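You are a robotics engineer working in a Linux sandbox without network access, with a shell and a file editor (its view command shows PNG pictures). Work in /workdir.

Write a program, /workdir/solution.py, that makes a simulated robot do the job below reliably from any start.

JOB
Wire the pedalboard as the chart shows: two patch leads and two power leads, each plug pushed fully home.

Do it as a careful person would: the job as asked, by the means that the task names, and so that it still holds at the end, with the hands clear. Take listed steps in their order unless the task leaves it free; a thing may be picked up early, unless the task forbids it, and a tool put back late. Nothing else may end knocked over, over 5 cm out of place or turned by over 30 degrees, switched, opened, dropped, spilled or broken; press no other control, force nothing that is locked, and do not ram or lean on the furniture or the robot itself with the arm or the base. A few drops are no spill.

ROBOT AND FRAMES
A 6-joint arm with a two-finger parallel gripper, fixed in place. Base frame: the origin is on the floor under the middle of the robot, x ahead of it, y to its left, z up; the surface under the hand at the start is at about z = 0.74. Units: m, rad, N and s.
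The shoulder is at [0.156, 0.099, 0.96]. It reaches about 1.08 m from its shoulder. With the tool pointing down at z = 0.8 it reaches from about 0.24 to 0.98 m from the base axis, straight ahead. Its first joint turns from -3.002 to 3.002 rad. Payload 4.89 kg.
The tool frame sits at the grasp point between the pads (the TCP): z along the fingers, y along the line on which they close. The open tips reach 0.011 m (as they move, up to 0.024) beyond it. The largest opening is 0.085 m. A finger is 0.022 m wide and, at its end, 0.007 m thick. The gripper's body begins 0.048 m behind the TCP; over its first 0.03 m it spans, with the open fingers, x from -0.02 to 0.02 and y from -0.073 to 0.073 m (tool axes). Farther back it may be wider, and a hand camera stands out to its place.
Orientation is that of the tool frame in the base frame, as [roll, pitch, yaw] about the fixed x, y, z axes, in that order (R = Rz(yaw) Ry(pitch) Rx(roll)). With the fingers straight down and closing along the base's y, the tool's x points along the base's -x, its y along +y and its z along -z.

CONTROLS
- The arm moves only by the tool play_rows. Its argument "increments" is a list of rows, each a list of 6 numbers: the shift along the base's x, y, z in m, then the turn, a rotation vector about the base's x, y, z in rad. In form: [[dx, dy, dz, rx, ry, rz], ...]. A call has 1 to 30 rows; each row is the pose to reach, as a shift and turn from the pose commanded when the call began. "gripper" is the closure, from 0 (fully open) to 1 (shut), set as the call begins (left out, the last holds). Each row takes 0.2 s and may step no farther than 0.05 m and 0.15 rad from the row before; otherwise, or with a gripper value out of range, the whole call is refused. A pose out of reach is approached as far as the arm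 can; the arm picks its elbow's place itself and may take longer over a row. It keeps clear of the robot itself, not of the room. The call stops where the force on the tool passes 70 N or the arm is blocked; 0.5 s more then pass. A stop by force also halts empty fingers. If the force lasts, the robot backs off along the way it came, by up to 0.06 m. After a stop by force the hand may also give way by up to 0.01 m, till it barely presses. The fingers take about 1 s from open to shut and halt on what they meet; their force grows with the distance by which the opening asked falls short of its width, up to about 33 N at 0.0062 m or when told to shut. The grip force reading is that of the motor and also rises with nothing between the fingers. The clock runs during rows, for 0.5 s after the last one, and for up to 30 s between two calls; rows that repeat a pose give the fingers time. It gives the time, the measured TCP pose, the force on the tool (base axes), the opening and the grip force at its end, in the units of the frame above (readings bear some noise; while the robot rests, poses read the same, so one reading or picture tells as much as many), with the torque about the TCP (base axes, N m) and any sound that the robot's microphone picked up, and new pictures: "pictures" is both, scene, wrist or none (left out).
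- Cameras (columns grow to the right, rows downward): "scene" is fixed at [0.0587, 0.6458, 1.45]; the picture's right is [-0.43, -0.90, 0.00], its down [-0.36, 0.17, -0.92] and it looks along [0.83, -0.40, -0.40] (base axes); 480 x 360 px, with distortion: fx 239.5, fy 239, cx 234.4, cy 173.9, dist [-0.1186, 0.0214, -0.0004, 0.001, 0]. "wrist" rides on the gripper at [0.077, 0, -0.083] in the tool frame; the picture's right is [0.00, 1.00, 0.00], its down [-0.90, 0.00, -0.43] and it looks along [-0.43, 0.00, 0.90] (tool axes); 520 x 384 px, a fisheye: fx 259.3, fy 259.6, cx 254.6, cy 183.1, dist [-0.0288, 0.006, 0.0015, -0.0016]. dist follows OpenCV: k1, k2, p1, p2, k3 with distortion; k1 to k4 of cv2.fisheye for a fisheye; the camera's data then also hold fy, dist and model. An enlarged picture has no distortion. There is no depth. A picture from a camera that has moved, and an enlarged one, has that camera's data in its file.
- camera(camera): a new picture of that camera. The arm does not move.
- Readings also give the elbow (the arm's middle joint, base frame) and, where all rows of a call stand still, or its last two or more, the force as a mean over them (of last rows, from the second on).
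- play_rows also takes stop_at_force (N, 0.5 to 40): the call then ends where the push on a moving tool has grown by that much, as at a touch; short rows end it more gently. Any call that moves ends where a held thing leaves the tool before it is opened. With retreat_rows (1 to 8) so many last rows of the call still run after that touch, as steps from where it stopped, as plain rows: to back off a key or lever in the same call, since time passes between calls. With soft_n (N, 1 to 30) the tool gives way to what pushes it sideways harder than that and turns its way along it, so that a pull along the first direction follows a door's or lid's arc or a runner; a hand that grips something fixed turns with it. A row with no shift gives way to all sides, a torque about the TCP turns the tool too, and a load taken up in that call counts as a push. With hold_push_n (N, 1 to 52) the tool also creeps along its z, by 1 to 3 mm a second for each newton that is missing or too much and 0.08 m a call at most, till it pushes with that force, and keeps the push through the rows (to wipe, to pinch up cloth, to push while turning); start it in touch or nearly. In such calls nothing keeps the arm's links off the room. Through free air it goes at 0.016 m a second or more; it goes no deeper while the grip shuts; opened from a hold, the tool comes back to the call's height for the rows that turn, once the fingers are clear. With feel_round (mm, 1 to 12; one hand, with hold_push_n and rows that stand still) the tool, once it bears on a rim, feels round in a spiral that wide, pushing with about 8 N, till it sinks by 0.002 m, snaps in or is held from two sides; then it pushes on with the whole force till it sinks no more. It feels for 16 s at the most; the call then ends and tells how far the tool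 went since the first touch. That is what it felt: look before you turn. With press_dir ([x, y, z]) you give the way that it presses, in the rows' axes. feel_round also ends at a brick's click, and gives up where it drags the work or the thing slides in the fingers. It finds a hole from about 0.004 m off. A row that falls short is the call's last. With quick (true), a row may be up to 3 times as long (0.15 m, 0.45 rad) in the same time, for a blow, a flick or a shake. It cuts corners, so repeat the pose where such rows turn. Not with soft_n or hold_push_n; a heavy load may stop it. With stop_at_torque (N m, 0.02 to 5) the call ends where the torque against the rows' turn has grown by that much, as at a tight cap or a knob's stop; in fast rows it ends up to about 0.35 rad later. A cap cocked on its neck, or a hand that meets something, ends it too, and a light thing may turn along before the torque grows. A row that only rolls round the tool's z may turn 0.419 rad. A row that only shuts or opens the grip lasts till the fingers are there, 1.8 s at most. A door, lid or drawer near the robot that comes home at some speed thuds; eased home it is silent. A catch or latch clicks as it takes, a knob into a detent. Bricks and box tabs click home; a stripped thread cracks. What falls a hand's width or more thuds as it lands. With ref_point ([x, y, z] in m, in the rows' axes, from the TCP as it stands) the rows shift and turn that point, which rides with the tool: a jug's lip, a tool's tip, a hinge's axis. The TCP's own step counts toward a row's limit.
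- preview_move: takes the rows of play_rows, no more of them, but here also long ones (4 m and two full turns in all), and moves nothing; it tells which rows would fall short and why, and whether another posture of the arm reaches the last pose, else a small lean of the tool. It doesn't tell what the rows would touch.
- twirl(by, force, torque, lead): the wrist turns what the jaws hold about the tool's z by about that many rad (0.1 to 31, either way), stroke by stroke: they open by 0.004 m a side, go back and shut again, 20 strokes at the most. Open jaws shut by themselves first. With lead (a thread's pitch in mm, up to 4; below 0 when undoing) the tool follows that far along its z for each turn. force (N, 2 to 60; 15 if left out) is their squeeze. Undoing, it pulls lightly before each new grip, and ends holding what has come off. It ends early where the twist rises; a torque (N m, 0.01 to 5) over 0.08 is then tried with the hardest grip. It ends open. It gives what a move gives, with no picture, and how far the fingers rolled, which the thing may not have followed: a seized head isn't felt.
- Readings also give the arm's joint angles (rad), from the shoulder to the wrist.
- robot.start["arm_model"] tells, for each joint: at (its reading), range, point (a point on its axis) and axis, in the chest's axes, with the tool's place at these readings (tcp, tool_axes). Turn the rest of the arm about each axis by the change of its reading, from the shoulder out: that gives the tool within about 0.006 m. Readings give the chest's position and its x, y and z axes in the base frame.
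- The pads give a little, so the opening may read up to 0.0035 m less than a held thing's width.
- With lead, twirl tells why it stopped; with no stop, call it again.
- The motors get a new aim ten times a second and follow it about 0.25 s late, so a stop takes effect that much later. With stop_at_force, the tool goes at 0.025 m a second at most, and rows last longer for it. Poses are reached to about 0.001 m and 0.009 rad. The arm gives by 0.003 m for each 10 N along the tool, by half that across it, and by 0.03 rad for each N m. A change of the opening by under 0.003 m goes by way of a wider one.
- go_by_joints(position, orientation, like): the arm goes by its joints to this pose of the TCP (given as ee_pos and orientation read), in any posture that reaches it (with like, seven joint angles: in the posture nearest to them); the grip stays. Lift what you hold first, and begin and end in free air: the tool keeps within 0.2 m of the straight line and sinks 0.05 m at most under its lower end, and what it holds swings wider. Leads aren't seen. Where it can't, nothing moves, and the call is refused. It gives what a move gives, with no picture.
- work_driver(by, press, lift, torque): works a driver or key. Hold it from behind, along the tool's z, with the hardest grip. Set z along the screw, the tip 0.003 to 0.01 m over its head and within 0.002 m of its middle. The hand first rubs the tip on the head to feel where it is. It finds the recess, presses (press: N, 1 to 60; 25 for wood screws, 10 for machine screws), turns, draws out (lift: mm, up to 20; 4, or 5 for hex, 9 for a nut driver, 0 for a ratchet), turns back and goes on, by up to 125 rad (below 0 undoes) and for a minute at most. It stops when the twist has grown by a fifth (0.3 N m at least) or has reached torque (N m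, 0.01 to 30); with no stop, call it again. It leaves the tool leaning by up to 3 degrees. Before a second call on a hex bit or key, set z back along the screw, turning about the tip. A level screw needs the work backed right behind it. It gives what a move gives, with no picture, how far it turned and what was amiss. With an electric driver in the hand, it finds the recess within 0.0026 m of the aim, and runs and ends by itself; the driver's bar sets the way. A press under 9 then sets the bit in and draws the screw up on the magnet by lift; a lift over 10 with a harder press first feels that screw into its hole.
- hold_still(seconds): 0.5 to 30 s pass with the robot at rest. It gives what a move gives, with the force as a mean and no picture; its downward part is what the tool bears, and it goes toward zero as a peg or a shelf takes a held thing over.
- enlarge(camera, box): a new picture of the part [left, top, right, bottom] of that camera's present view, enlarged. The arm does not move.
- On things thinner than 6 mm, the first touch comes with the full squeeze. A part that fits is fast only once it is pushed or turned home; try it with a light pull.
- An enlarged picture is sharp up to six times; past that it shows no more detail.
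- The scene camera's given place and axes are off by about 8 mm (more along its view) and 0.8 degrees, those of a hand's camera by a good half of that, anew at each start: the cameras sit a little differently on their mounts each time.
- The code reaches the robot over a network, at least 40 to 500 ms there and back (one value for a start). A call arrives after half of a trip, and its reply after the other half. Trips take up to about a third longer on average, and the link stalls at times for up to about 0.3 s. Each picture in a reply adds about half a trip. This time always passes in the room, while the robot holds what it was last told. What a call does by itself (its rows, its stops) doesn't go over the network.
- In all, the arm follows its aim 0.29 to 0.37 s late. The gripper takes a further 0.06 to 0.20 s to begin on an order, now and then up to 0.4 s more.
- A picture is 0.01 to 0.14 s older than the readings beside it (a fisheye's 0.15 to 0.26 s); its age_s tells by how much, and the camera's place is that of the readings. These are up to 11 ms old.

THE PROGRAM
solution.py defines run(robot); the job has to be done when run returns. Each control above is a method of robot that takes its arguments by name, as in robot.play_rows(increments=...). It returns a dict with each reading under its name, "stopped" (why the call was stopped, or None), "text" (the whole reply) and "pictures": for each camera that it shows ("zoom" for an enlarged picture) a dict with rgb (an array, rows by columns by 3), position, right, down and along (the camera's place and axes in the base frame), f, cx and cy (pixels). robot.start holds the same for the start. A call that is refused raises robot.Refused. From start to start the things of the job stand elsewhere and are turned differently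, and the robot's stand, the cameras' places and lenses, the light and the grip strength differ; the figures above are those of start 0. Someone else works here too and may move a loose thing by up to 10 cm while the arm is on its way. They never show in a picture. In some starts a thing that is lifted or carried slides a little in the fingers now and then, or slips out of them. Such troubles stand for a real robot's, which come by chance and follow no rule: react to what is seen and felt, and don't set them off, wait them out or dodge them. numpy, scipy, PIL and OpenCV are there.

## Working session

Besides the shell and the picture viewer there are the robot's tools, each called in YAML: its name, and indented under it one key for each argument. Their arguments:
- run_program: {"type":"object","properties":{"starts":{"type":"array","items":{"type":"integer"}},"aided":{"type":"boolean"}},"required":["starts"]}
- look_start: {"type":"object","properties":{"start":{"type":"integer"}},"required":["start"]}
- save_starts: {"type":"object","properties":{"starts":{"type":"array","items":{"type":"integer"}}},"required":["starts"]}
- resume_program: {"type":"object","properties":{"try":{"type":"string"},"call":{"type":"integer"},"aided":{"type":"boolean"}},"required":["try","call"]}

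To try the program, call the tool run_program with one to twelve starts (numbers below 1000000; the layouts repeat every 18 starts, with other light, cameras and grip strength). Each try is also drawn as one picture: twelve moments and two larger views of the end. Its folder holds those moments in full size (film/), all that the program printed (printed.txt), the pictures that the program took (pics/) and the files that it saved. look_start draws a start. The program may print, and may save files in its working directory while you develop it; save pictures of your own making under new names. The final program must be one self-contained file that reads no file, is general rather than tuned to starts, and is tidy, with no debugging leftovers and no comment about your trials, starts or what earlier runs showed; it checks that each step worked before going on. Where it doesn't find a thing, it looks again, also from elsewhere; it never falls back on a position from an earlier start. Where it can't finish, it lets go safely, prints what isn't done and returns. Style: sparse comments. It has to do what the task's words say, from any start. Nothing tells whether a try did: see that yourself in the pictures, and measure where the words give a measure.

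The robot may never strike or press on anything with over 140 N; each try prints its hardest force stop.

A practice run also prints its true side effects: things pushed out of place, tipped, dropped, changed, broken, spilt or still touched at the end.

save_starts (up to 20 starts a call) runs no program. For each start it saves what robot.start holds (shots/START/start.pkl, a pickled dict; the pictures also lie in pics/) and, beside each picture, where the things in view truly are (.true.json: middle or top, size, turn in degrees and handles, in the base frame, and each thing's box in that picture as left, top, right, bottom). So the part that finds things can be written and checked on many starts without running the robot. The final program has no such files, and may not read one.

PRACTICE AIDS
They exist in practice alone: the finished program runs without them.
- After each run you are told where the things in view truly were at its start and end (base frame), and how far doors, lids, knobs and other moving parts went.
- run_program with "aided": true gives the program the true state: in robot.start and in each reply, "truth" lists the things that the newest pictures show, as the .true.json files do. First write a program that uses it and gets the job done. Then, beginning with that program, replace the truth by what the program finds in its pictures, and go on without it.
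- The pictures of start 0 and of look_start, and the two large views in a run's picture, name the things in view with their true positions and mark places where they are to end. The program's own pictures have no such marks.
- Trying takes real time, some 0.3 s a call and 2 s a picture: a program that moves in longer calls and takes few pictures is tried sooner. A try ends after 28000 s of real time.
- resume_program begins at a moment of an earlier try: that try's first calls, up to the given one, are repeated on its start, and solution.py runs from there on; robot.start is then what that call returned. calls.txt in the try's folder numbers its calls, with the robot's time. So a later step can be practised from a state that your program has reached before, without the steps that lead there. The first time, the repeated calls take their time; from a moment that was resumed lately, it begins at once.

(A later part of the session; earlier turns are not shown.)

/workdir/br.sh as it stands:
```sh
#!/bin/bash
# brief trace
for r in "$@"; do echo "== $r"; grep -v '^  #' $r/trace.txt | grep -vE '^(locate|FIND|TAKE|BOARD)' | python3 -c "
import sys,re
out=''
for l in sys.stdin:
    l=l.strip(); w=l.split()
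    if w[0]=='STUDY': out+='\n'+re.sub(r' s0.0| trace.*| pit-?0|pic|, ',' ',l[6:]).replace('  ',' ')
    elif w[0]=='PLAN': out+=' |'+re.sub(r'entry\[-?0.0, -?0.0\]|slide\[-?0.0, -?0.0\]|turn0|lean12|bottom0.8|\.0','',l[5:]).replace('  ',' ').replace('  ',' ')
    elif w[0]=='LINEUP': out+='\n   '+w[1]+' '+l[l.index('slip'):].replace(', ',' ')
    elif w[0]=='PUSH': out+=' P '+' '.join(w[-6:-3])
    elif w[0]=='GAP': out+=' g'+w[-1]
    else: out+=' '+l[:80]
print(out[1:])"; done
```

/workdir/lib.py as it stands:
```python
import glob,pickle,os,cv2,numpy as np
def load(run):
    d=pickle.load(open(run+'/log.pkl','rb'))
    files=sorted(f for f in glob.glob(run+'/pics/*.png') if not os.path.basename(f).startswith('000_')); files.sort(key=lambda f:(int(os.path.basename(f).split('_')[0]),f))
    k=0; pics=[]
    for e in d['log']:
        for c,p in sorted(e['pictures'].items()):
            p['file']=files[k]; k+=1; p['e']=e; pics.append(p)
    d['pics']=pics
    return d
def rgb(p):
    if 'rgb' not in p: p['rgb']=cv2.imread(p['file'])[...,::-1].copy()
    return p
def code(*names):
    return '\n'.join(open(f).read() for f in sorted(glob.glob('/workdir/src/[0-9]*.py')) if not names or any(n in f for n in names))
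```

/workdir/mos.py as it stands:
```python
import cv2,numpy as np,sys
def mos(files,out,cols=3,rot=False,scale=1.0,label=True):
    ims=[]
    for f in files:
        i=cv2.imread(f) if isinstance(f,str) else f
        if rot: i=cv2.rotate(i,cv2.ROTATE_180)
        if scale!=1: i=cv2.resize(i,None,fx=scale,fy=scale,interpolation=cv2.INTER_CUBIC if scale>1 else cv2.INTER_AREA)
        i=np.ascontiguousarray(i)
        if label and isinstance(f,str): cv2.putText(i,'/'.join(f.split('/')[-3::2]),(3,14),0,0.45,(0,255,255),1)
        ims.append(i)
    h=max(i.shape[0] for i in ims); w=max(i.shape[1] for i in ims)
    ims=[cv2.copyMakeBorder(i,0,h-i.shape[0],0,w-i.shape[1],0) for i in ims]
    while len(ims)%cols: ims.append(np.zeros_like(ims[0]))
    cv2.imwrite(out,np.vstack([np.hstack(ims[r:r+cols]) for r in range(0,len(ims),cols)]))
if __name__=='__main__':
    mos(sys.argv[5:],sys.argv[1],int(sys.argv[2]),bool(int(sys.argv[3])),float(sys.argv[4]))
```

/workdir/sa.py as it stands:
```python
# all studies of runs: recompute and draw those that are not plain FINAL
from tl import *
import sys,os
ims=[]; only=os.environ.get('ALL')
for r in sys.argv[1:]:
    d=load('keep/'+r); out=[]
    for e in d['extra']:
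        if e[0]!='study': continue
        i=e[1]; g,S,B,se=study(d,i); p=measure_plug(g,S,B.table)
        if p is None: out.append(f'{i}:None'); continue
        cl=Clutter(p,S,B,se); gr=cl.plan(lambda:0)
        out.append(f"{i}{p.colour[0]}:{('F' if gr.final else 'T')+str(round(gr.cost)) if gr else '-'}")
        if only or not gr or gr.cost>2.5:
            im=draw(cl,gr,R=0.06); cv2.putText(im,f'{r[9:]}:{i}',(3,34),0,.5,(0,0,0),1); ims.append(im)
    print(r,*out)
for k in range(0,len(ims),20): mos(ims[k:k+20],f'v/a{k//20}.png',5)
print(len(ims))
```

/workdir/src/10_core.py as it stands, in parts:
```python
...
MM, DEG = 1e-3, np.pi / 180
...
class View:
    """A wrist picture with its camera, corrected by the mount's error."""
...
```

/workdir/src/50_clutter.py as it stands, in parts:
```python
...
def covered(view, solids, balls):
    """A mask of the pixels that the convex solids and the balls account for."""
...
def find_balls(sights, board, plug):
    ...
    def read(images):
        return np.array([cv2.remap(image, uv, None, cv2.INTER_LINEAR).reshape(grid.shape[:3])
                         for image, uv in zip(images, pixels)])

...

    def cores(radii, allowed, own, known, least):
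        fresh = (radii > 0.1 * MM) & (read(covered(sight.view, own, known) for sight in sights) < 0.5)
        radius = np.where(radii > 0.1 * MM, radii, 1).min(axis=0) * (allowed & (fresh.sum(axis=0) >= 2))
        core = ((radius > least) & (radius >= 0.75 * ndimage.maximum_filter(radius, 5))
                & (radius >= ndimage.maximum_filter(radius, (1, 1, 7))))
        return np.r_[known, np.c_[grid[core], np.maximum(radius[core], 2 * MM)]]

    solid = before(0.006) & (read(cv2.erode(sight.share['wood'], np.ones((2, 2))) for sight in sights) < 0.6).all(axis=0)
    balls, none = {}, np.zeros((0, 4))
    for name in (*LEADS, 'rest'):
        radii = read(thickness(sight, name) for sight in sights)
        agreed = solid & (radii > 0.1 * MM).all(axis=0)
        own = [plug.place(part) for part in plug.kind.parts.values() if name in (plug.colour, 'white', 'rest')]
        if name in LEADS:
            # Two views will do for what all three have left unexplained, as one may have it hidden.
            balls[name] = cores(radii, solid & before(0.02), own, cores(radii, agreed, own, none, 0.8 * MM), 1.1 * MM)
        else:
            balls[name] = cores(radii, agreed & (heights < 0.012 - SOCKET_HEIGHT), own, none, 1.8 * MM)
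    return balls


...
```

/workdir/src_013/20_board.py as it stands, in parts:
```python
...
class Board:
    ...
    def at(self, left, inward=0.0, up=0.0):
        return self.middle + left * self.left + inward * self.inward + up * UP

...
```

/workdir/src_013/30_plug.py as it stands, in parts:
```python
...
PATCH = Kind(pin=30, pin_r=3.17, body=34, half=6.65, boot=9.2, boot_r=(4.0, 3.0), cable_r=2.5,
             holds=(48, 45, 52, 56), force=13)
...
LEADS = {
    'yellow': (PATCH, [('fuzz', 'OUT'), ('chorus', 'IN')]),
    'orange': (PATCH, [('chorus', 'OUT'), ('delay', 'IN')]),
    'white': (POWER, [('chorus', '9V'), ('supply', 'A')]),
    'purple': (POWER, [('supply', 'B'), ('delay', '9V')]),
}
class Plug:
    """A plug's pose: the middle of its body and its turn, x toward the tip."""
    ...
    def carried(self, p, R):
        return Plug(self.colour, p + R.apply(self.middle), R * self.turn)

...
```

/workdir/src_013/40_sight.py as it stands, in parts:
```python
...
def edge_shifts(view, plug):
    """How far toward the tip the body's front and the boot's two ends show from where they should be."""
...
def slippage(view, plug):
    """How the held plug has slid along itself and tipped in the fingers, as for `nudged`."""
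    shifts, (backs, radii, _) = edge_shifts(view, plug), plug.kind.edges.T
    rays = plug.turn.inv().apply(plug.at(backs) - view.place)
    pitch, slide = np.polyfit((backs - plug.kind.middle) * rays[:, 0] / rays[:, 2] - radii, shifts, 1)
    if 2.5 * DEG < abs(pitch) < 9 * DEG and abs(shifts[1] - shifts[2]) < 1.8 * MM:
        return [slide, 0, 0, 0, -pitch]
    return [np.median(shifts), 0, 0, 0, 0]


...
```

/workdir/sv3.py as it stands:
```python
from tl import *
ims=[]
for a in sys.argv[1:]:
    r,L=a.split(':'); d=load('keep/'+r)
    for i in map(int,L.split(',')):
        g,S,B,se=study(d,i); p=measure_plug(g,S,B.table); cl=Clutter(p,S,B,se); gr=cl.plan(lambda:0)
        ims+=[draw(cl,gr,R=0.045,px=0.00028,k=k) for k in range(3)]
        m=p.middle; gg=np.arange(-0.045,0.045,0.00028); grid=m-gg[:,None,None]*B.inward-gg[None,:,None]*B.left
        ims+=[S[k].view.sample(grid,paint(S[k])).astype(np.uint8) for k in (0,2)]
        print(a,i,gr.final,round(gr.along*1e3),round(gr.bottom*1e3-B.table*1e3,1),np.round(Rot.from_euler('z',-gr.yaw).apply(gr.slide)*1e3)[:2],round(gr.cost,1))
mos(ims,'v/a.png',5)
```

View /workdir/v/a.png

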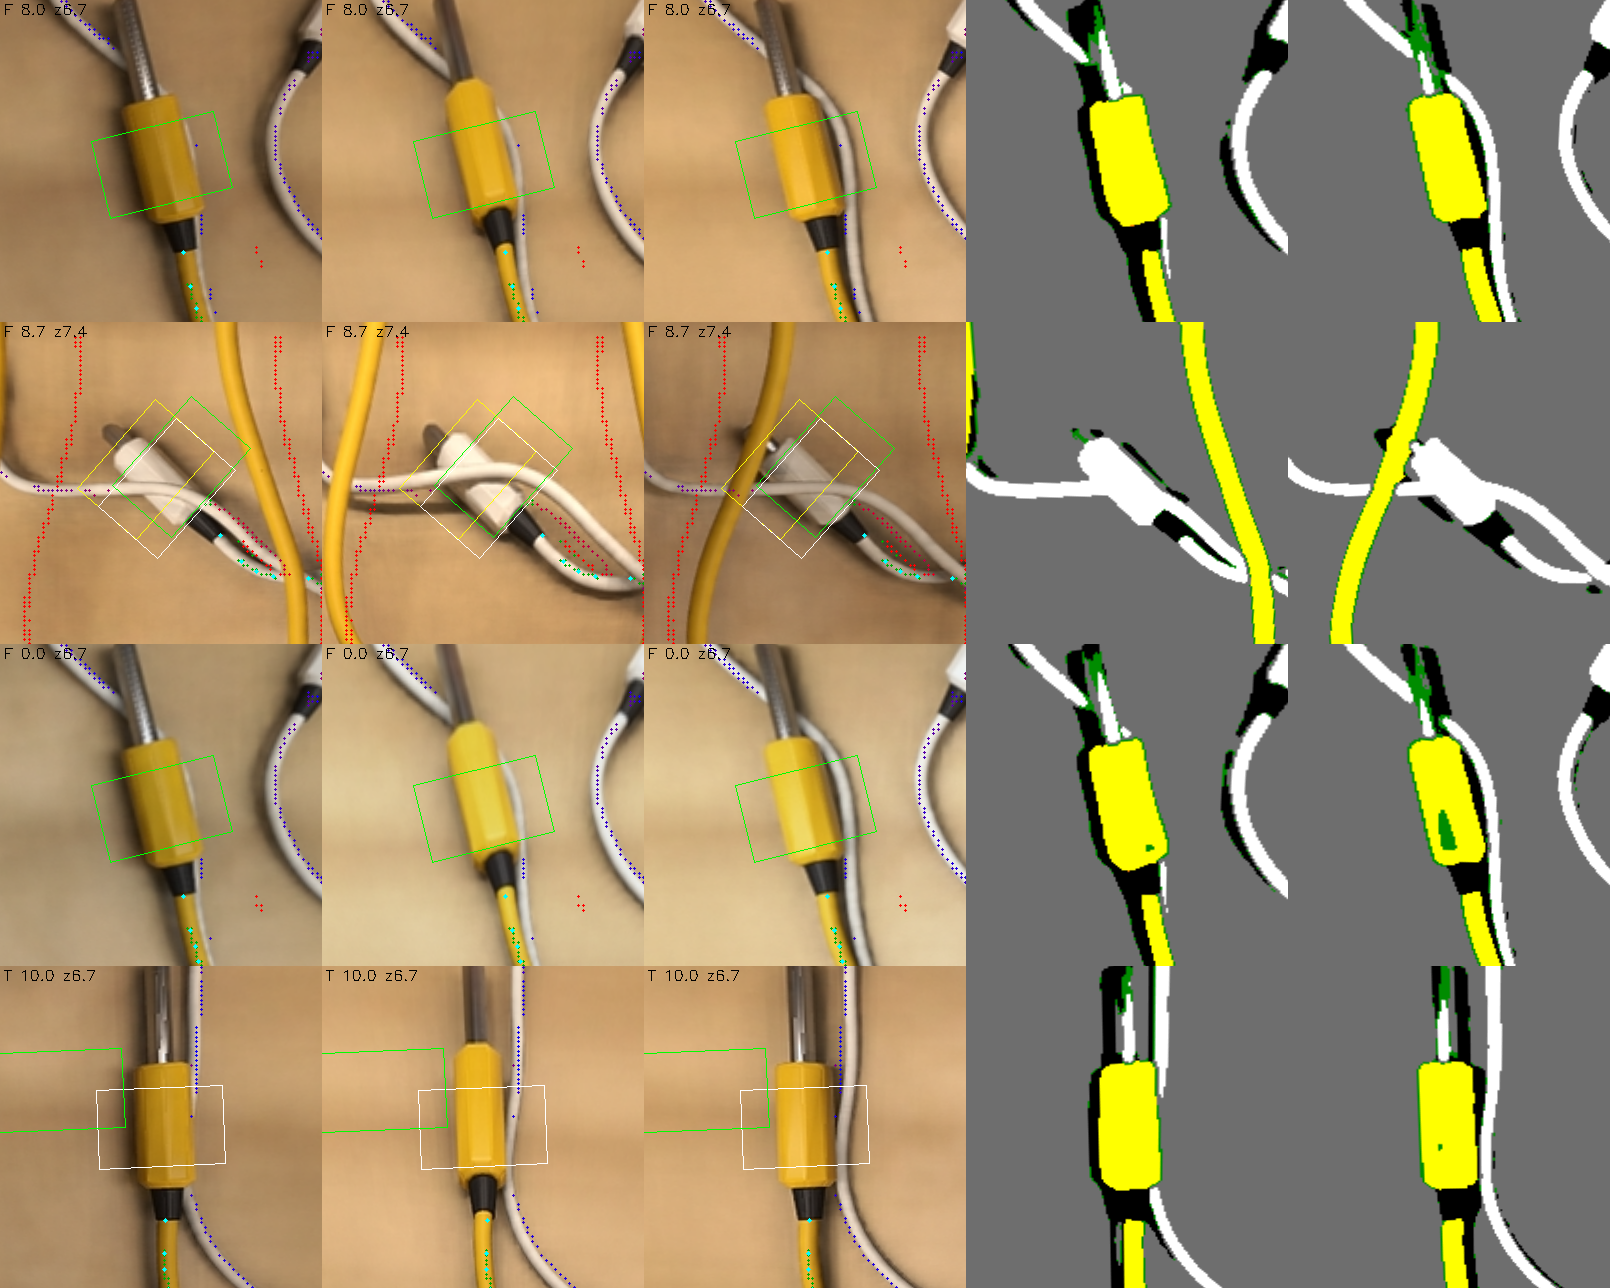

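```bash
cd /workdir; grep -c 'heard: snap' keep/01[23]_*/trace.txt | sed 's/.*start//' | tr '\n' ' '; python3 sa.py $(ls keep | grep -E '^01[35]_') > v/before.txt & 
sleep 20; cd /workdir; python3 - <<'E'
def sub(f, a, b):
    s=open(f).read(); assert s.count(a)==1,(f,a,s.count(a)); open(f,'w').write(s.replace(a,b))
J='src/60_job.py'; C='src/50_clutter.py'
sub(C,'''    def cores(radii, allowed, own, known, least):
        fresh = (radii > 0.1 * MM) & (read(covered(sight.view, own, known) for sight in sights) < 0.5)
        radius = np.where(radii > 0.1 * MM, radii, 1).min(axis=0) * (allowed & (fresh.sum(axis=0) >= 2))
        core = ((radius > least) & (radius >= 0.75 * ndimage.maximum_filter(radius, 5))
                & (radius >= ndimage.maximum_filter(radius, (1, 1, 7))))
        return np.r_[known, np.c_[grid[core], np.maximum(radius[core], 2 * MM)]]
''','''    def cores(radii, allowed, own, known, least, views=2):
        fresh = (radii > 0.1 * MM) & (read(covered(sight.view, own, known) for sight in sights) < 0.5)
        radius = np.where(radii > 0.1 * MM, radii, 1).min(axis=0) if views > 1 else (radii * fresh).max(axis=0)
        radius = radius * (allowed & (fresh.sum(axis=0) >= views))
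        core = ((radius > least) & (radius >= 0.75 * ndimage.maximum_filter(radius, 5))
                & (radius >= ndimage.maximum_filter(radius, (1, 1, 7))))
        return np.r_[known, np.c_[grid[core], np.maximum(radius[core], 2 * MM)]]
''')
sub(C,'''    balls, none = {}, np.zeros((0, 4))
''','''    hugging = solid & (np.arange(len(heights)) == 1) & (np.linalg.norm(grid - plug.middle, axis=3) < 0.022)
    balls, none = {}, np.zeros((0, 4))
''')
sub(C,'''            # Two views will do for what all three have left unexplained, as one may have it hidden.
            balls[name] = cores(radii, solid & before(0.02), own, cores(radii, agreed, own, none, 0.8 * MM), 1.1 * MM)
''','''            # What is left unexplained may be hidden in one view, or in two where it hugs the plug.
            balls[name] = cores(radii, agreed, own, none, 0.8 * MM)
            balls[name] = cores(radii, solid & before(0.02), own, balls[name], 1.1 * MM)
            balls[name] = cores(radii, hugging, own, balls[name], 1.2 * MM, views=1)
''')
E
python3 sv3.py 015_start23:9 011_start5:9 015_start20:9 015_start18:9; nproc; wait
```

```text
1/trace.txt:8 3/trace.txt:8 4/trace.txt:8 6/trace.txt:8 8/trace.txt:8 9/trace.txt:8 10/trace.txt:8 11/trace.txt:8 12/trace.txt:8 13/trace.txt:8 14/trace.txt:8 15/trace.txt:8 17/trace.txt:8 2/trace.txt:8 21/trace.txt:8 7/trace.txt:8 015_start23:9 9 False 47 5.4 [-35.  35.] 11.0
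011_start5:9 9 False 47 5.4 [-35.  35.] 11.0
015_start20:9 9 False 47 5.4 [11. 28.] 10.0
015_start18:9 9 False 93 0.4 [-80.   6.] 17.8
2
Still running in the background as job /tmp/bash_jobs.1000/4282a2d94e44 (pid 3956).
```

View /workdir/v/a.png

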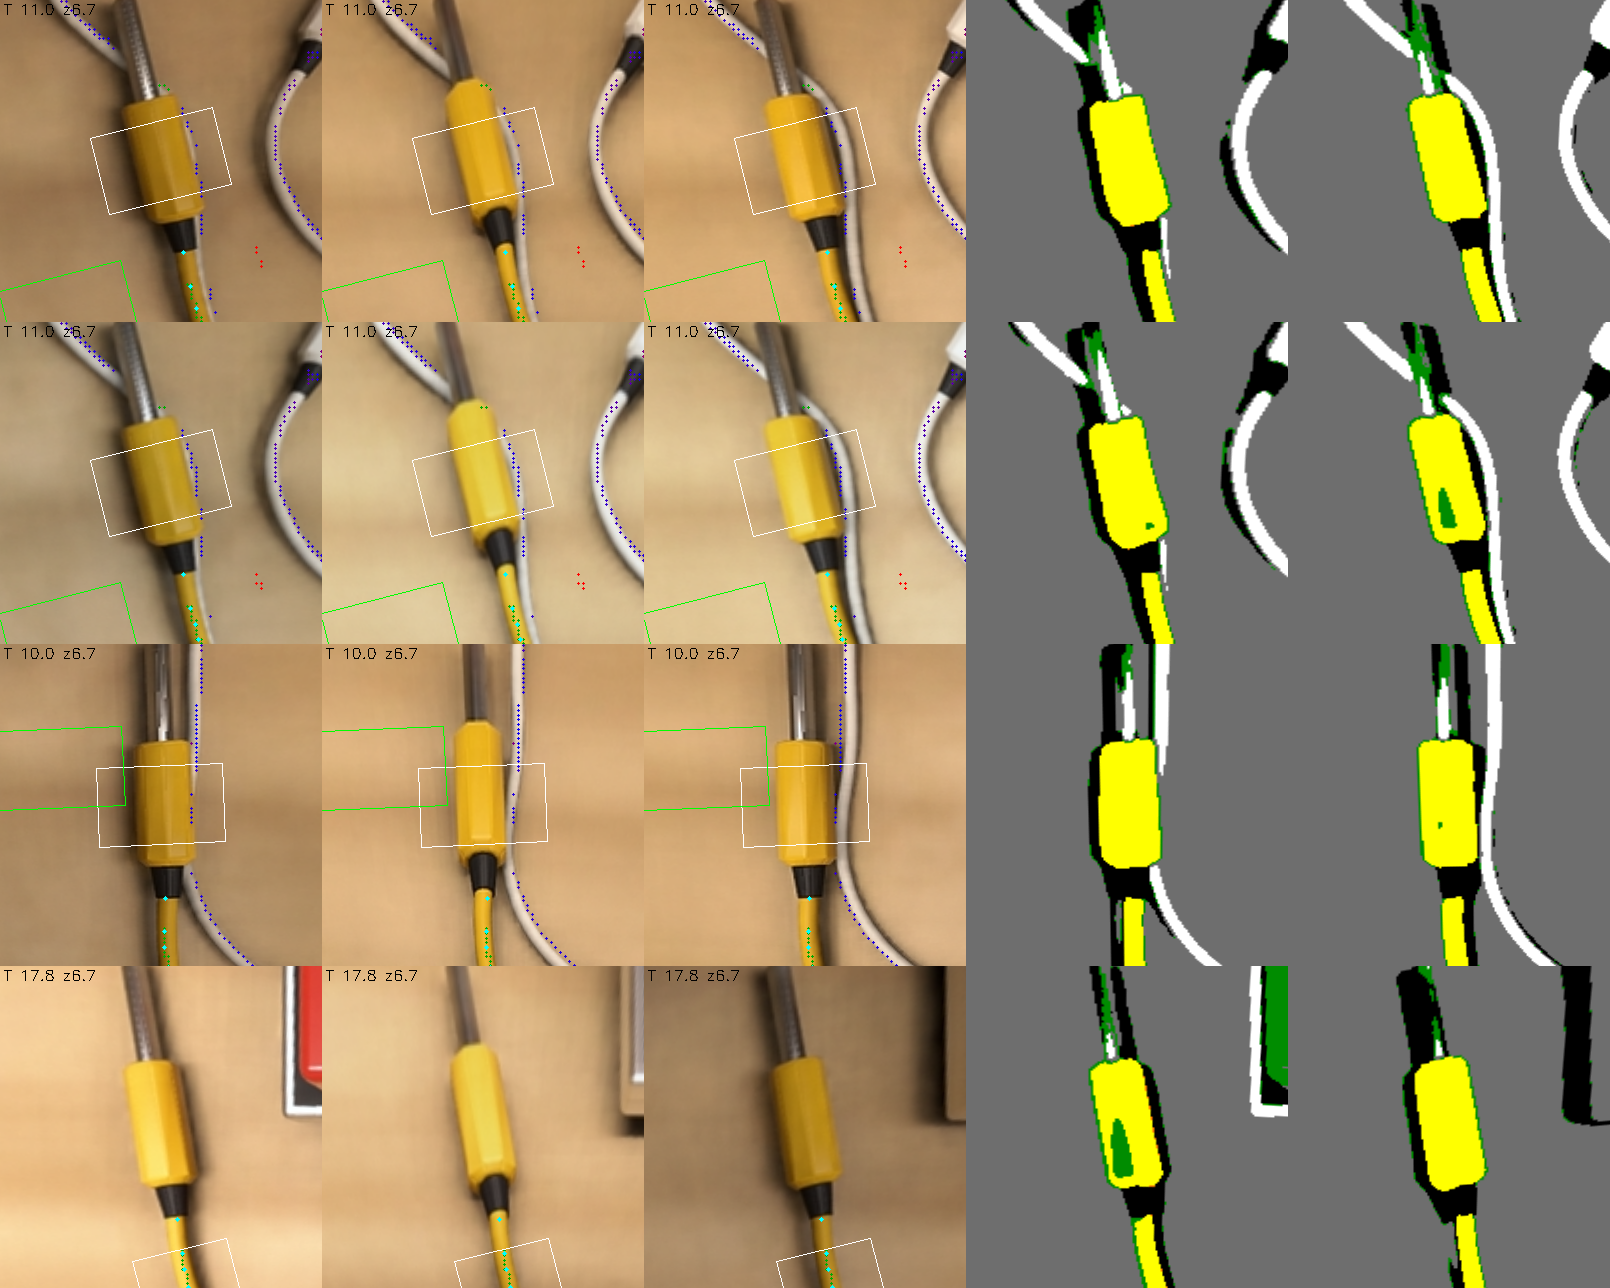

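```bash
cd /workdir; (OMP_NUM_THREADS=1 python3 sa.py $(ls keep | grep -E '^01[35]_') > v/after.txt 2>&1 &) ; sleep 15; ./br.sh keep/015_start30 keep/015_start25 keep/015_start22 keep/015_start20| grep -vE '^ [0-9]+ (yellow|orange).*FINAL along48  cost0$' | grep -vE '^   pic.*P (29|30|31)' | cut -c1-230
```

```text
== keep/015_start30
 47 white(l85 d97 z5.6 yaw10 ) err[-0.2 0.6 -0.3] 0.3 tilt90 like 1.38  |FINAL along24 entry[-0, 16] cost1.9 !! TROUBLE take something was in the way of the white plug #188
 55 white(l76 d93 z5.6 yaw13 ) err[-0.4 -0.1 -0.3] -0.6 tilt90 like 1.08  |FINAL along24 entry[-0, -24] cost3.3
   pic59 slip -0.5 -0.0 err[-0.2 0.4 0.6] 0.3 tilt90 w 0.0111 P 9.6:7.2 9.6:10.0 9.6:17.0 g-0.1
 70 white(l159 d108 z5.6 yaw56 ) err[-0.4 0.4 -0.3] -0.5 tilt90 like 1.1  |FINAL along24 entry[16, 12] cost2.4
   pic74 slip 0.3 -0.0 err[-0.3 0.1 0.1] 0.1 tilt90 w 0.0109 P 10.0:6.0 10.1:9.1 10.2:12.2 g-0.2
 79 purple(l-138 d196 z5.6 yaw-10 ) err[-0.8 0.5 -0.3] -0.1 tilt90 like 1.42  |FINAL along24  cost0
   pic83 slip -0.6 -0.0 err[0.8 -0.0 -0.1] 0.3 tilt90 w 0.011 P 9.7:6.1 9.7:10.9 9.7:11.2 g-0.3
 88 purple(l-52 d122 z8.7 yaw-11 pit-5 ) err[-1.1 0.3 1.8] 0.3 tilt83 like 1.01  |TOW along64 lean0 bottom4 slide[-70, 4] cost17.5
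 95 purple(l-42 d203 z5.6 yaw56 ) err[-1.3 0.2 -0.3] 0.5 tilt90 like 1.55  |FINAL along24  cost0.4
   pic99 slip -3.6 -0.0 err[1.4 0.0 1.7] 0.2 tilt92 w 0.0112 P 4.5:6.4 7.2:8.8 7.2:11.2 g0.6 g-0.3 g-0.3 g-0.3 g-0.2 g0.0 g-0.2 g0.0 g0.5
== keep/015_start25
 36 orange(l-135 d154 z6.7 yaw-34 ) err[-2.0 0.2 0.2] -0.5 tilt90 like 1.11  |FINAL along56 slide[-21, 21] cost2.9 !! TROUBLE take something was in the way of the orange plug #147
 43 orange(l-132 d146 z6.7 yaw-67 ) err[-2.1 -0.7 0.2] -0.1 tilt90 like 1.09  |FINAL along48 slide[-37, 15] cost2.2
 56 white(l10 d72 z5.6 yaw-1 ) err[-1.1 0.8 0.2] -0.1 tilt90 like 1.19  |FINAL along24 entry[8, -12] cost1.7
   pic60 slip 0.3 -0.0 err[-0.7 -0.4 0.3] -0.3 tilt90 w 0.0112 P 11.0:7.0 11.0:10.1 11.1:13.9 g-0.4
 66 white(l91 d68 z5.6 yaw21 ) err[-1.0 1.3 0.2] 0.0 tilt90 like 1.37  |FINAL along24 entry[0, 20] cost2.4
   pic70 slip -0.4 -0.0 err[-0.0 -0.2 0.2] 0.2 tilt90 w 0.0109 P 10.6:5.8 11.0:7.6 11.0:11.7 g-0.3
 76 purple(l-123 d56 z5.6 yaw1 ) err[-0.8 1.2 0.2] 0.3 tilt90 like 1.13  |TOW along97 lean0 bottom2.5 slide[-16, 12] cost16.2
 83 purple(l-120 d75 z5.6 yaw-5 ) err[-1.6 0.7 0.2] 0.3 tilt90 like 0.94  |FINAL along24 entry[-0, 8] cost1.4
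   pic87 slip 0.5 -0.0 err[-0.5 -0.4 -0.2] 0.1 tilt90 w 0.0111 P 10.4:6.3 10.9:8.6 11.0:11.1 g-0.5
 92 purple(l-202 d47 z5.6 yaw-18 ) err[-1.9 0.9 0.2] -0.5 tilt90 like 1.48  |FINAL along24  cost0
   pic96 slip -0.7 -2.6 err[-0.6 -0.0 0.0] 0.0 tilt90 w 0.0111 P 9.5:5.9 10.0:7.8 10.1:13.3 g0.4 g-0.3 g-0.2 g-0.1 g-0.1 g0.1 g0.0 g-0.3 g0.3
== keep/015_start22
 46 white(l60 d109 z5.6 yaw-1 ) err[-0.4 0.1 -0.2] 0.4 tilt90 like 1.15  |FINAL along24 entry[-0, -8] cost1
   pic50 slip 0.8 -0.0 err[0.6 0.2 0.5] -0.4 tilt91 w 0.0111 P 11.5:6.2 11.6:7.5 11.7:12.7 g-0.4
 58 white(l137 d104 z5.6 yaw47 ) err[-0.2 0.7 -0.4] -0.0 tilt90 like 1.41  |FINAL along28 slide[-10, 0] cost0.9
   pic62 slip 0.4 -0.0 err[1.1 -0.4 -0.0] 0.6 tilt90 w 0.0112 P 10.9:6.2 11.5:10.2 11.5:12.5 g-0.8
 70 purple(l-112 d77 z5.6 yaw18 ) err[-1.4 -0.0 -0.4] 0.6 tilt90 like 1.29  |FINAL along24 entry[-0, 4] cost0.5
   pic74 slip 0.7 2.6 err[0.8 0.2 0.4] 0.4 tilt92 w 0.0112 P 11.9:7.3 12.0:10.5 12.0:14.8 g-0.6
 82 purple(l-187 d51 z5.6 yaw-8 ) err[-0.6 0.2 -0.4] 0.6 tilt90 like 1.4  |TOW along69 lean0 bottom0.4 slide[-27, -12] cost13.3
 88 purple(l-197 d79 z5.6 yaw-25 ) err[-1.1 0.4 -0.4] -0.1 tilt90 like 1.46  |FINAL along24  cost0.5
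   pic92 slip 0.2 -0.0 err[1.1 0.6 -0.0] -0.6 tilt90 w 0.0113 P 11.2:6.2 11.3:7.8 11.3:12.8 g-0.4 g-0.4 g-0.2 g-0.4 g-0.4 g-0.3 g-0.5 g-0.2 g-0.5
== keep/015_start20
 9 yellow(l188 d155 z6.7 yaw2 ) err[-0.5 -0.5 -0.2] 0.0 tilt90 like 1.39  |TOW along47 lean0 bottom5.4 slide[11, 28] cost10
 17 yellow(l216 d144 z6.7 yaw8 ) err[-0.9 -0.2 -0.2] 0.0 tilt90 like 1.46  |FINAL along52  cost1
 58 white(l92 d62 z5.6 yaw-11 ) err[-0.4 -0.9 -0.3] -0.7 tilt90 like 1.35  |FINAL along24 entry[-16, 16] cost2.7 !! slide stopped
 65 white(l88 d66 z5.6 yaw-12 ) err[-0.8 -0.5 -0.3] -0.1 tilt90 like 1.35  |FINAL along24 entry[-8, 12] slide[0, 10] cost3
   pic69 slip -0.4 -0.0 err[0.2 0.4 0.2] -0.5 tilt90 w 0.0114 P 9.1:5.9 10.4:10.0 10.4:15.8 g-0.3
 74 white(l178 d22 z5.6 yaw30 ) err[-0.7 -0.5 -0.3] -0.4 tilt90 like 1.36  |TOW along90 lean0 bottom1 entry[-16, -12] slide[-78, -17] cost20.9
 80 white(l96 d76 z7.7 yaw24 pit-6 ) err[-1.8 -0.4 0.7] -0.3 tilt84 like 1.52  |FINAL along24 lean9 bottom3.2 entry[-0, 4] cost1
   pic84 slip -2.4 -0.0 err[-0.7 0.0 1.8] 0.8 tilt94 w 0.0112 P 7.2:6.9 7.7:9.3 7.8:12.4 g1.2 P 8.5:6.2 8.5:9.5 8.6:19.3 g0.6
 92 purple(l-197 d124 z5.6 yaw21 ) err[-1.5 -0.6 -0.3] -0.2 tilt90 like 1.63  |FINAL along24  cost0
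   pic96 slip 0.2 -0.0 err[0.4 0.3 0.1] -0.4 tilt90 w 0.0109 P 10.6:6.1 10.7:9.3 10.7:15.7 g0.0
 101 purple(l-265 d89 z5.6 yaw-47 ) err[0.0 -0.1 -0.2] -0.5 tilt90 like 1.62  |FINAL along24  cost0
   pic105 slip -1.0 -0.0 err[1.3 0.1 0.7] -0.2 tilt90 w 0.0113 P 10.0:6.0 10.5:8.7 10.5:11.4 g0.0 g-0.1 g0.0 g-0.1 g-0.3 g0.0 g0.2 g0.0 g-0.2
```

```bash
cd /workdir; cat > w6.py <<'E'
from tl import *
import sys
rows=[]
for r in sorted(sum([glob.glob(p) for p in sys.argv[1:]],[])):
    d=load(r); mount=[e for e in d['extra'] if e[0]=='mount'][0][1]; R0=[]
    for e in d['extra']:
        if e[0]!='pre': continue
        _,i,c,m,q,p,Q=e; plug=Plug(c,m,Rot.from_quat(q)).carried(p,Rot.from_quat(Q)); pic=rgb(d['pics'][i]); v=View(pic,mount)
        T=[t for t in pic['e']['truth'] if t['name'].startswith(c) and 'plug' in t['name']]
        if not T: continue
        cc=plug.at(plug.kind.length/2); t=min(T,key=lambda t:np.linalg.norm(cc-t['centre']))
        err=plug.turn.inv().apply(np.array(t['centre'])-cc)*1e3
        rays=plug.turn.inv().apply(plug.at(plug.kind.edges[:,0])-v.place)
        rows.append((r[5:],i,c,edge_shifts(v,plug)*1e3,err,t['tilt'],rays[:,0]/rays[:,2]))
pickle.dump(rows,open('v/w6.pkl','wb'))
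for patch in (True,False):
    R=[x for x in rows if (LEADS[x[2]][0] is PATCH)==patch]
    S=np.array([x[3] for x in R]); E=np.array([x[4] for x in R])
    print(patch,len(R),'shift',np.median(S,0).round(1),S.std(0).round(1),'err',np.median(E,0).round(1),E.std(0).round(1),np.median([x[6] for x in R],0).round(2))
    for x in R:
        if abs(np.median(x[3]))>1.3 or abs(x[5]-90)>1 or abs(x[4][2])>1.1: print('  ',x[0],x[1],x[2][0],x[3].round(1),'true',x[4].round(1),x[5])
E
python3 w6.py 'keep/01[1235]_*'
```

```text
True 121 shift [0.2 0.5 0.1] [0.4 0.5 0.5] err [ 0.1 -0.1  0. ] [0.5 0.3 0.4] [-1.36 -0.96 -0.85]
   011_start2 19 y [ 0.5 -1.1 -1.8] true [ 0.6 -0.2 -0.5] 94
   012_start6 32 o [1.1 1.8 1.3] true [ 0.7 -0.2 -0.2] 90
   013_start10 41 o [-1.5 -0.7 -0.9] true [ 0.2  0.2 -1.3] 90
   013_start13 32 o [-0.2 -2.7 -3. ] true [-0.1 -0.1  0.1] 96
   015_start20 21 y [ 0.6 -0.4 -1.1] true [ 0.2 -0.1  0. ] 92
False 118 shift [-0.3 -0.1 -0.4] [0.8 0.9 0.8] err [-0.1 -0.1 -0.1] [0.8 0.3 0.7] [-1.32 -1.02 -0.91]
   011_start5 77 p [-0.3 -0.7 -1.2] true [-0.2  0.3 -0.3] 92
   012_start8 72 p [ 0.3 -0.5 -0.6] true [-0.5 -0.4  0.4] 92
   012_start9 58 w [ 1.5 -0.5 -1.2] true [-1.3  0.6  1.1] 94
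   013_start15 81 w [-0.5 -0.4 -0.4] true [ 2.3 -0.3 -1.1] 91
   013_start2 74 w [-0.4  0.8  0.5] true [0.2 0.3 0.6] 88
   013_start7 88 p [-2.2 -0.6 -0.4] true [ 0.7  0.5 -2.1] 88
   015_start20 84 w [-1.4 -2.4 -2.5] true [ 0.7 -0.  -1.8] 94
   015_start22 74 p [ 1.2  0.1 -0.5] true [-0.8 -0.2 -0.4] 92
   015_start23 50 w [-2.6 -1.5 -1.6] true [ 2.7 -0.7 -2.5] 91
   015_start23 139 p [ 3.8 -2.8 -3. ] true [ 0.5 -0.5 -1.6] 94
   015_start23 222 w [ 0.4 -6.6  2.3] true [-2.   0.3 -2.2] 96
   015_start30 99 p [-3.3 -3.6 -3.8] true [-1.4 -0.  -1.7] 92
   015_start33 68 w [-2.4 -3.1 -3.4] true [ 1.   0.1 -2.6] 93
   015_start34 77 p [-2.5 -0.9 -0.9] true [ 1.5  0.6 -1.8] 88
```

```bash
cd /workdir; python3 - <<'E'
def sub(f, a, b):
    s=open(f).read(); assert s.count(a)==1,(f,a,s.count(a)); open(f,'w').write(s.replace(a,b))
J='src/60_job.py'; C='src/50_clutter.py'; S='src/40_sight.py'
sub(S,'''    """How the held plug has slid along itself and tipped in the fingers, as for `nudged`."""''','''    """How the held plug has slid, sunk and tipped in the fingers, as for `nudged`."""''')
sub(S,'''    return [np.median(shifts), 0, 0, 0, 0]
''','''    # From the hand's camera, a plug that has sunk looks like one that has slid back.
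    sunk = np.clip(0.8 * (np.median(shifts) + 0.5 * MM), -2.2 * MM, 0)
    return [np.median(shifts) - sunk, 0, sunk, 0, 0]
''')
E
grep -A6 'STUDY pic36' keep/015_start25/trace.txt | cut -c1-200;  grep -A12 'STUDY pic47' keep/015_start30/trace.txt | cut -c1-200; grep -A13 'STUDY pic58' keep/015_start20/trace.txt | cut -c1-170; python3 sv3.py 015_start25:36,43 015_start30:47 015_start20:58
```

```text
STUDY pic36 orange(l-135 d154 z6.7 yaw-34 pit-0 s0.0) err[-2.0, 0.2, 0.2] -0.5 tilt90 like 1.11 trace 19 balls 460
PLAN FINAL along56 lean12 bottom0.8 entry[0.0, 0.0] slide[-21.0, 21.0] turn0 cost2.9
  #144 play12 ['travel', 'take'] {'gripper': 0.7494117647058824} t259.0 p[0.7429, -0.1049, 0.8218] F[-0.09, -0.24, 0.06] w0.0213  
  #145 enlarge pic39 ['take', 'g']
  #146 play10 ['take', 'g'] {'stop_at_force': 7} t262.4 p[0.7448, -0.1038, 0.7817] F[0.15, 0.07, -0.17] w0.0213  
  #147 play6 ['take', 'g'] {'stop_at_force': 4} t263.9 p[0.7455, -0.1038, 0.777] F[-0.2, 0.7, 0.0] w0.0213 stopped in row 4: the force on the tool changed by as much as was asked; the commanded pose n
!! TROUBLE take something was in the way of the orange plug #147
STUDY pic47 white(l85 d97 z5.6 yaw10 pit0 s0.0) err[-0.2, 0.6, -0.3] 0.3 tilt90 like 1.38 trace 16 balls 816
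PLAN FINAL along24 lean12 bottom0.8 entry[-0.0, 16.0] slide[0.0, 0.0] turn0 cost1.9
  #185 play10 ['travel', 'take'] {'gripper': 0.7745882352941177} t348.8 p[0.7558, 0.1214, 0.8212] F[-0.02, -0.15, -0.04] w0.019  
  #186 enlarge pic50 ['take', 'g']
  #187 play14 ['take', 'g'] {'stop_at_force': 7} t353.1 p[0.7592, 0.1051, 0.779] F[0.0, -0.6, 0.3] w0.019  
  #188 play6 ['take', 'g'] {'stop_at_force': 4} t354.5 p[0.7593, 0.1052, 0.7762] F[-0.1, 0.0, 1.5] w0.019 stopped in row 4: the force on the tool changed by as much as was asked; the commanded pose no
!! TROUBLE take something was in the way of the white plug #188
  #189 play4 ['shift', 'rise'] {'stop_at_force': 3} t357.3 p[0.7604, 0.1036, 0.8087] F[-0.83, -0.03, -0.46] w0.019  
  #190 play4 ['shift', 'rise'] {'stop_at_force': 3} t360.1 p[0.7616, 0.1034, 0.844] F[-0.11, -0.05, -0.03] w0.019  
  #191 play4 ['shift', 'rise'] {'stop_at_force': 3} t362.3 p[0.7606, 0.1028, 0.8655] F[-0.13, 0.14, 0.33] w0.019  
  #192 play4 ['travel', 'locate']  t364.0 p[0.7648, 0.0196, 0.9604] F[0.3, 0.3, 0.9] w0.019  
  #193 hold0 ['locate', 'g'] {'seconds': 0.5} t365.2 p[0.7647, 0.0198, 0.96] F[-0.06, -0.05, 0.18] w0.019  
  #194 enlarge pic51 ['locate', 'g']
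STUDY pic58 white(l92 d62 z5.6 yaw-11 pit-0 s0.0) err[-0.4, -0.9, -0.3] -0.7 tilt90 like 1.35 trace 13 balls 824
PLAN FINAL along24 lean12 bottom0.8 entry[-16.0, 16.0] slide[0.0, 0.0] turn0 cost2.7
  #224 play10 ['travel', 'take'] {'gripper': 0.7745882352941177} t388.5 p[0.828, 0.0257, 0.8203] F[0.07, -0.02, -0.21] w0.019  
  #225 enlarge pic61 ['take', 'g']
  #226 play15 ['take', 'g'] {'stop_at_force': 7} t392.6 p[0.8422, 0.0067, 0.7777] F[-2.5, 3.1, -0.7] w0.0189  
  #227 play6 ['take', 'g'] {'stop_at_force': 4} t394.5 p[0.8428, 0.0049, 0.7668] F[-2.4, 2.5, 2.0] w0.0189  
  #228 play3 ['grip', 'take'] {'gripper': 1.0} t396.2 p[0.8421, 0.0044, 0.7659] F[-2.59, 0.2, 1.47] w0.0114  
TAKE 0.0114
  #229 play8 ['slide', 'g'] {'stop_at_force': 3.5} t397.6 p[0.8417, 0.0037, 0.7717] F[-3.1, -0.1, -1.3] w0.0114 stopped in row 4: the force on the tool changed by as much
!! slide stopped
  #230 hold0 ['put_down', 'g'] {'seconds': 0.5} t398.7 p[0.8421, 0.0036, 0.772] F[-3.34, -0.81, -0.94] w0.0114  
  #231 play5 ['shift', 'give_way'] {'stop_at_force': 6} t400.4 p[0.8371, 0.0038, 0.7726] F[-0.3, 0.34, 0.19] w0.0114  
  #232 play2 ['put_down', 'g'] {'stop_at_force': 3} t401.5 p[0.8379, 0.0035, 0.7677] F[-1.0, 0.8, -0.1] w0.0114  
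  #233 play3 ['grip', 'put_down'] {'gripper': 0.7745882352941177} t403.2 p[0.8377, 0.0035, 0.7677] F[-0.83, 0.46, 0.08] w0.0186  
015_start25:36,43 36 True 56 0.8 [-21.  21.] 2.9
015_start25:36,43 43 True 48 0.8 [-37.  15.] 2.0
015_start30:47 47 True 24 0.8 [0. 0.] 1.9
015_start20:58 58 True 24 0.8 [0. 0.] 2.7
```

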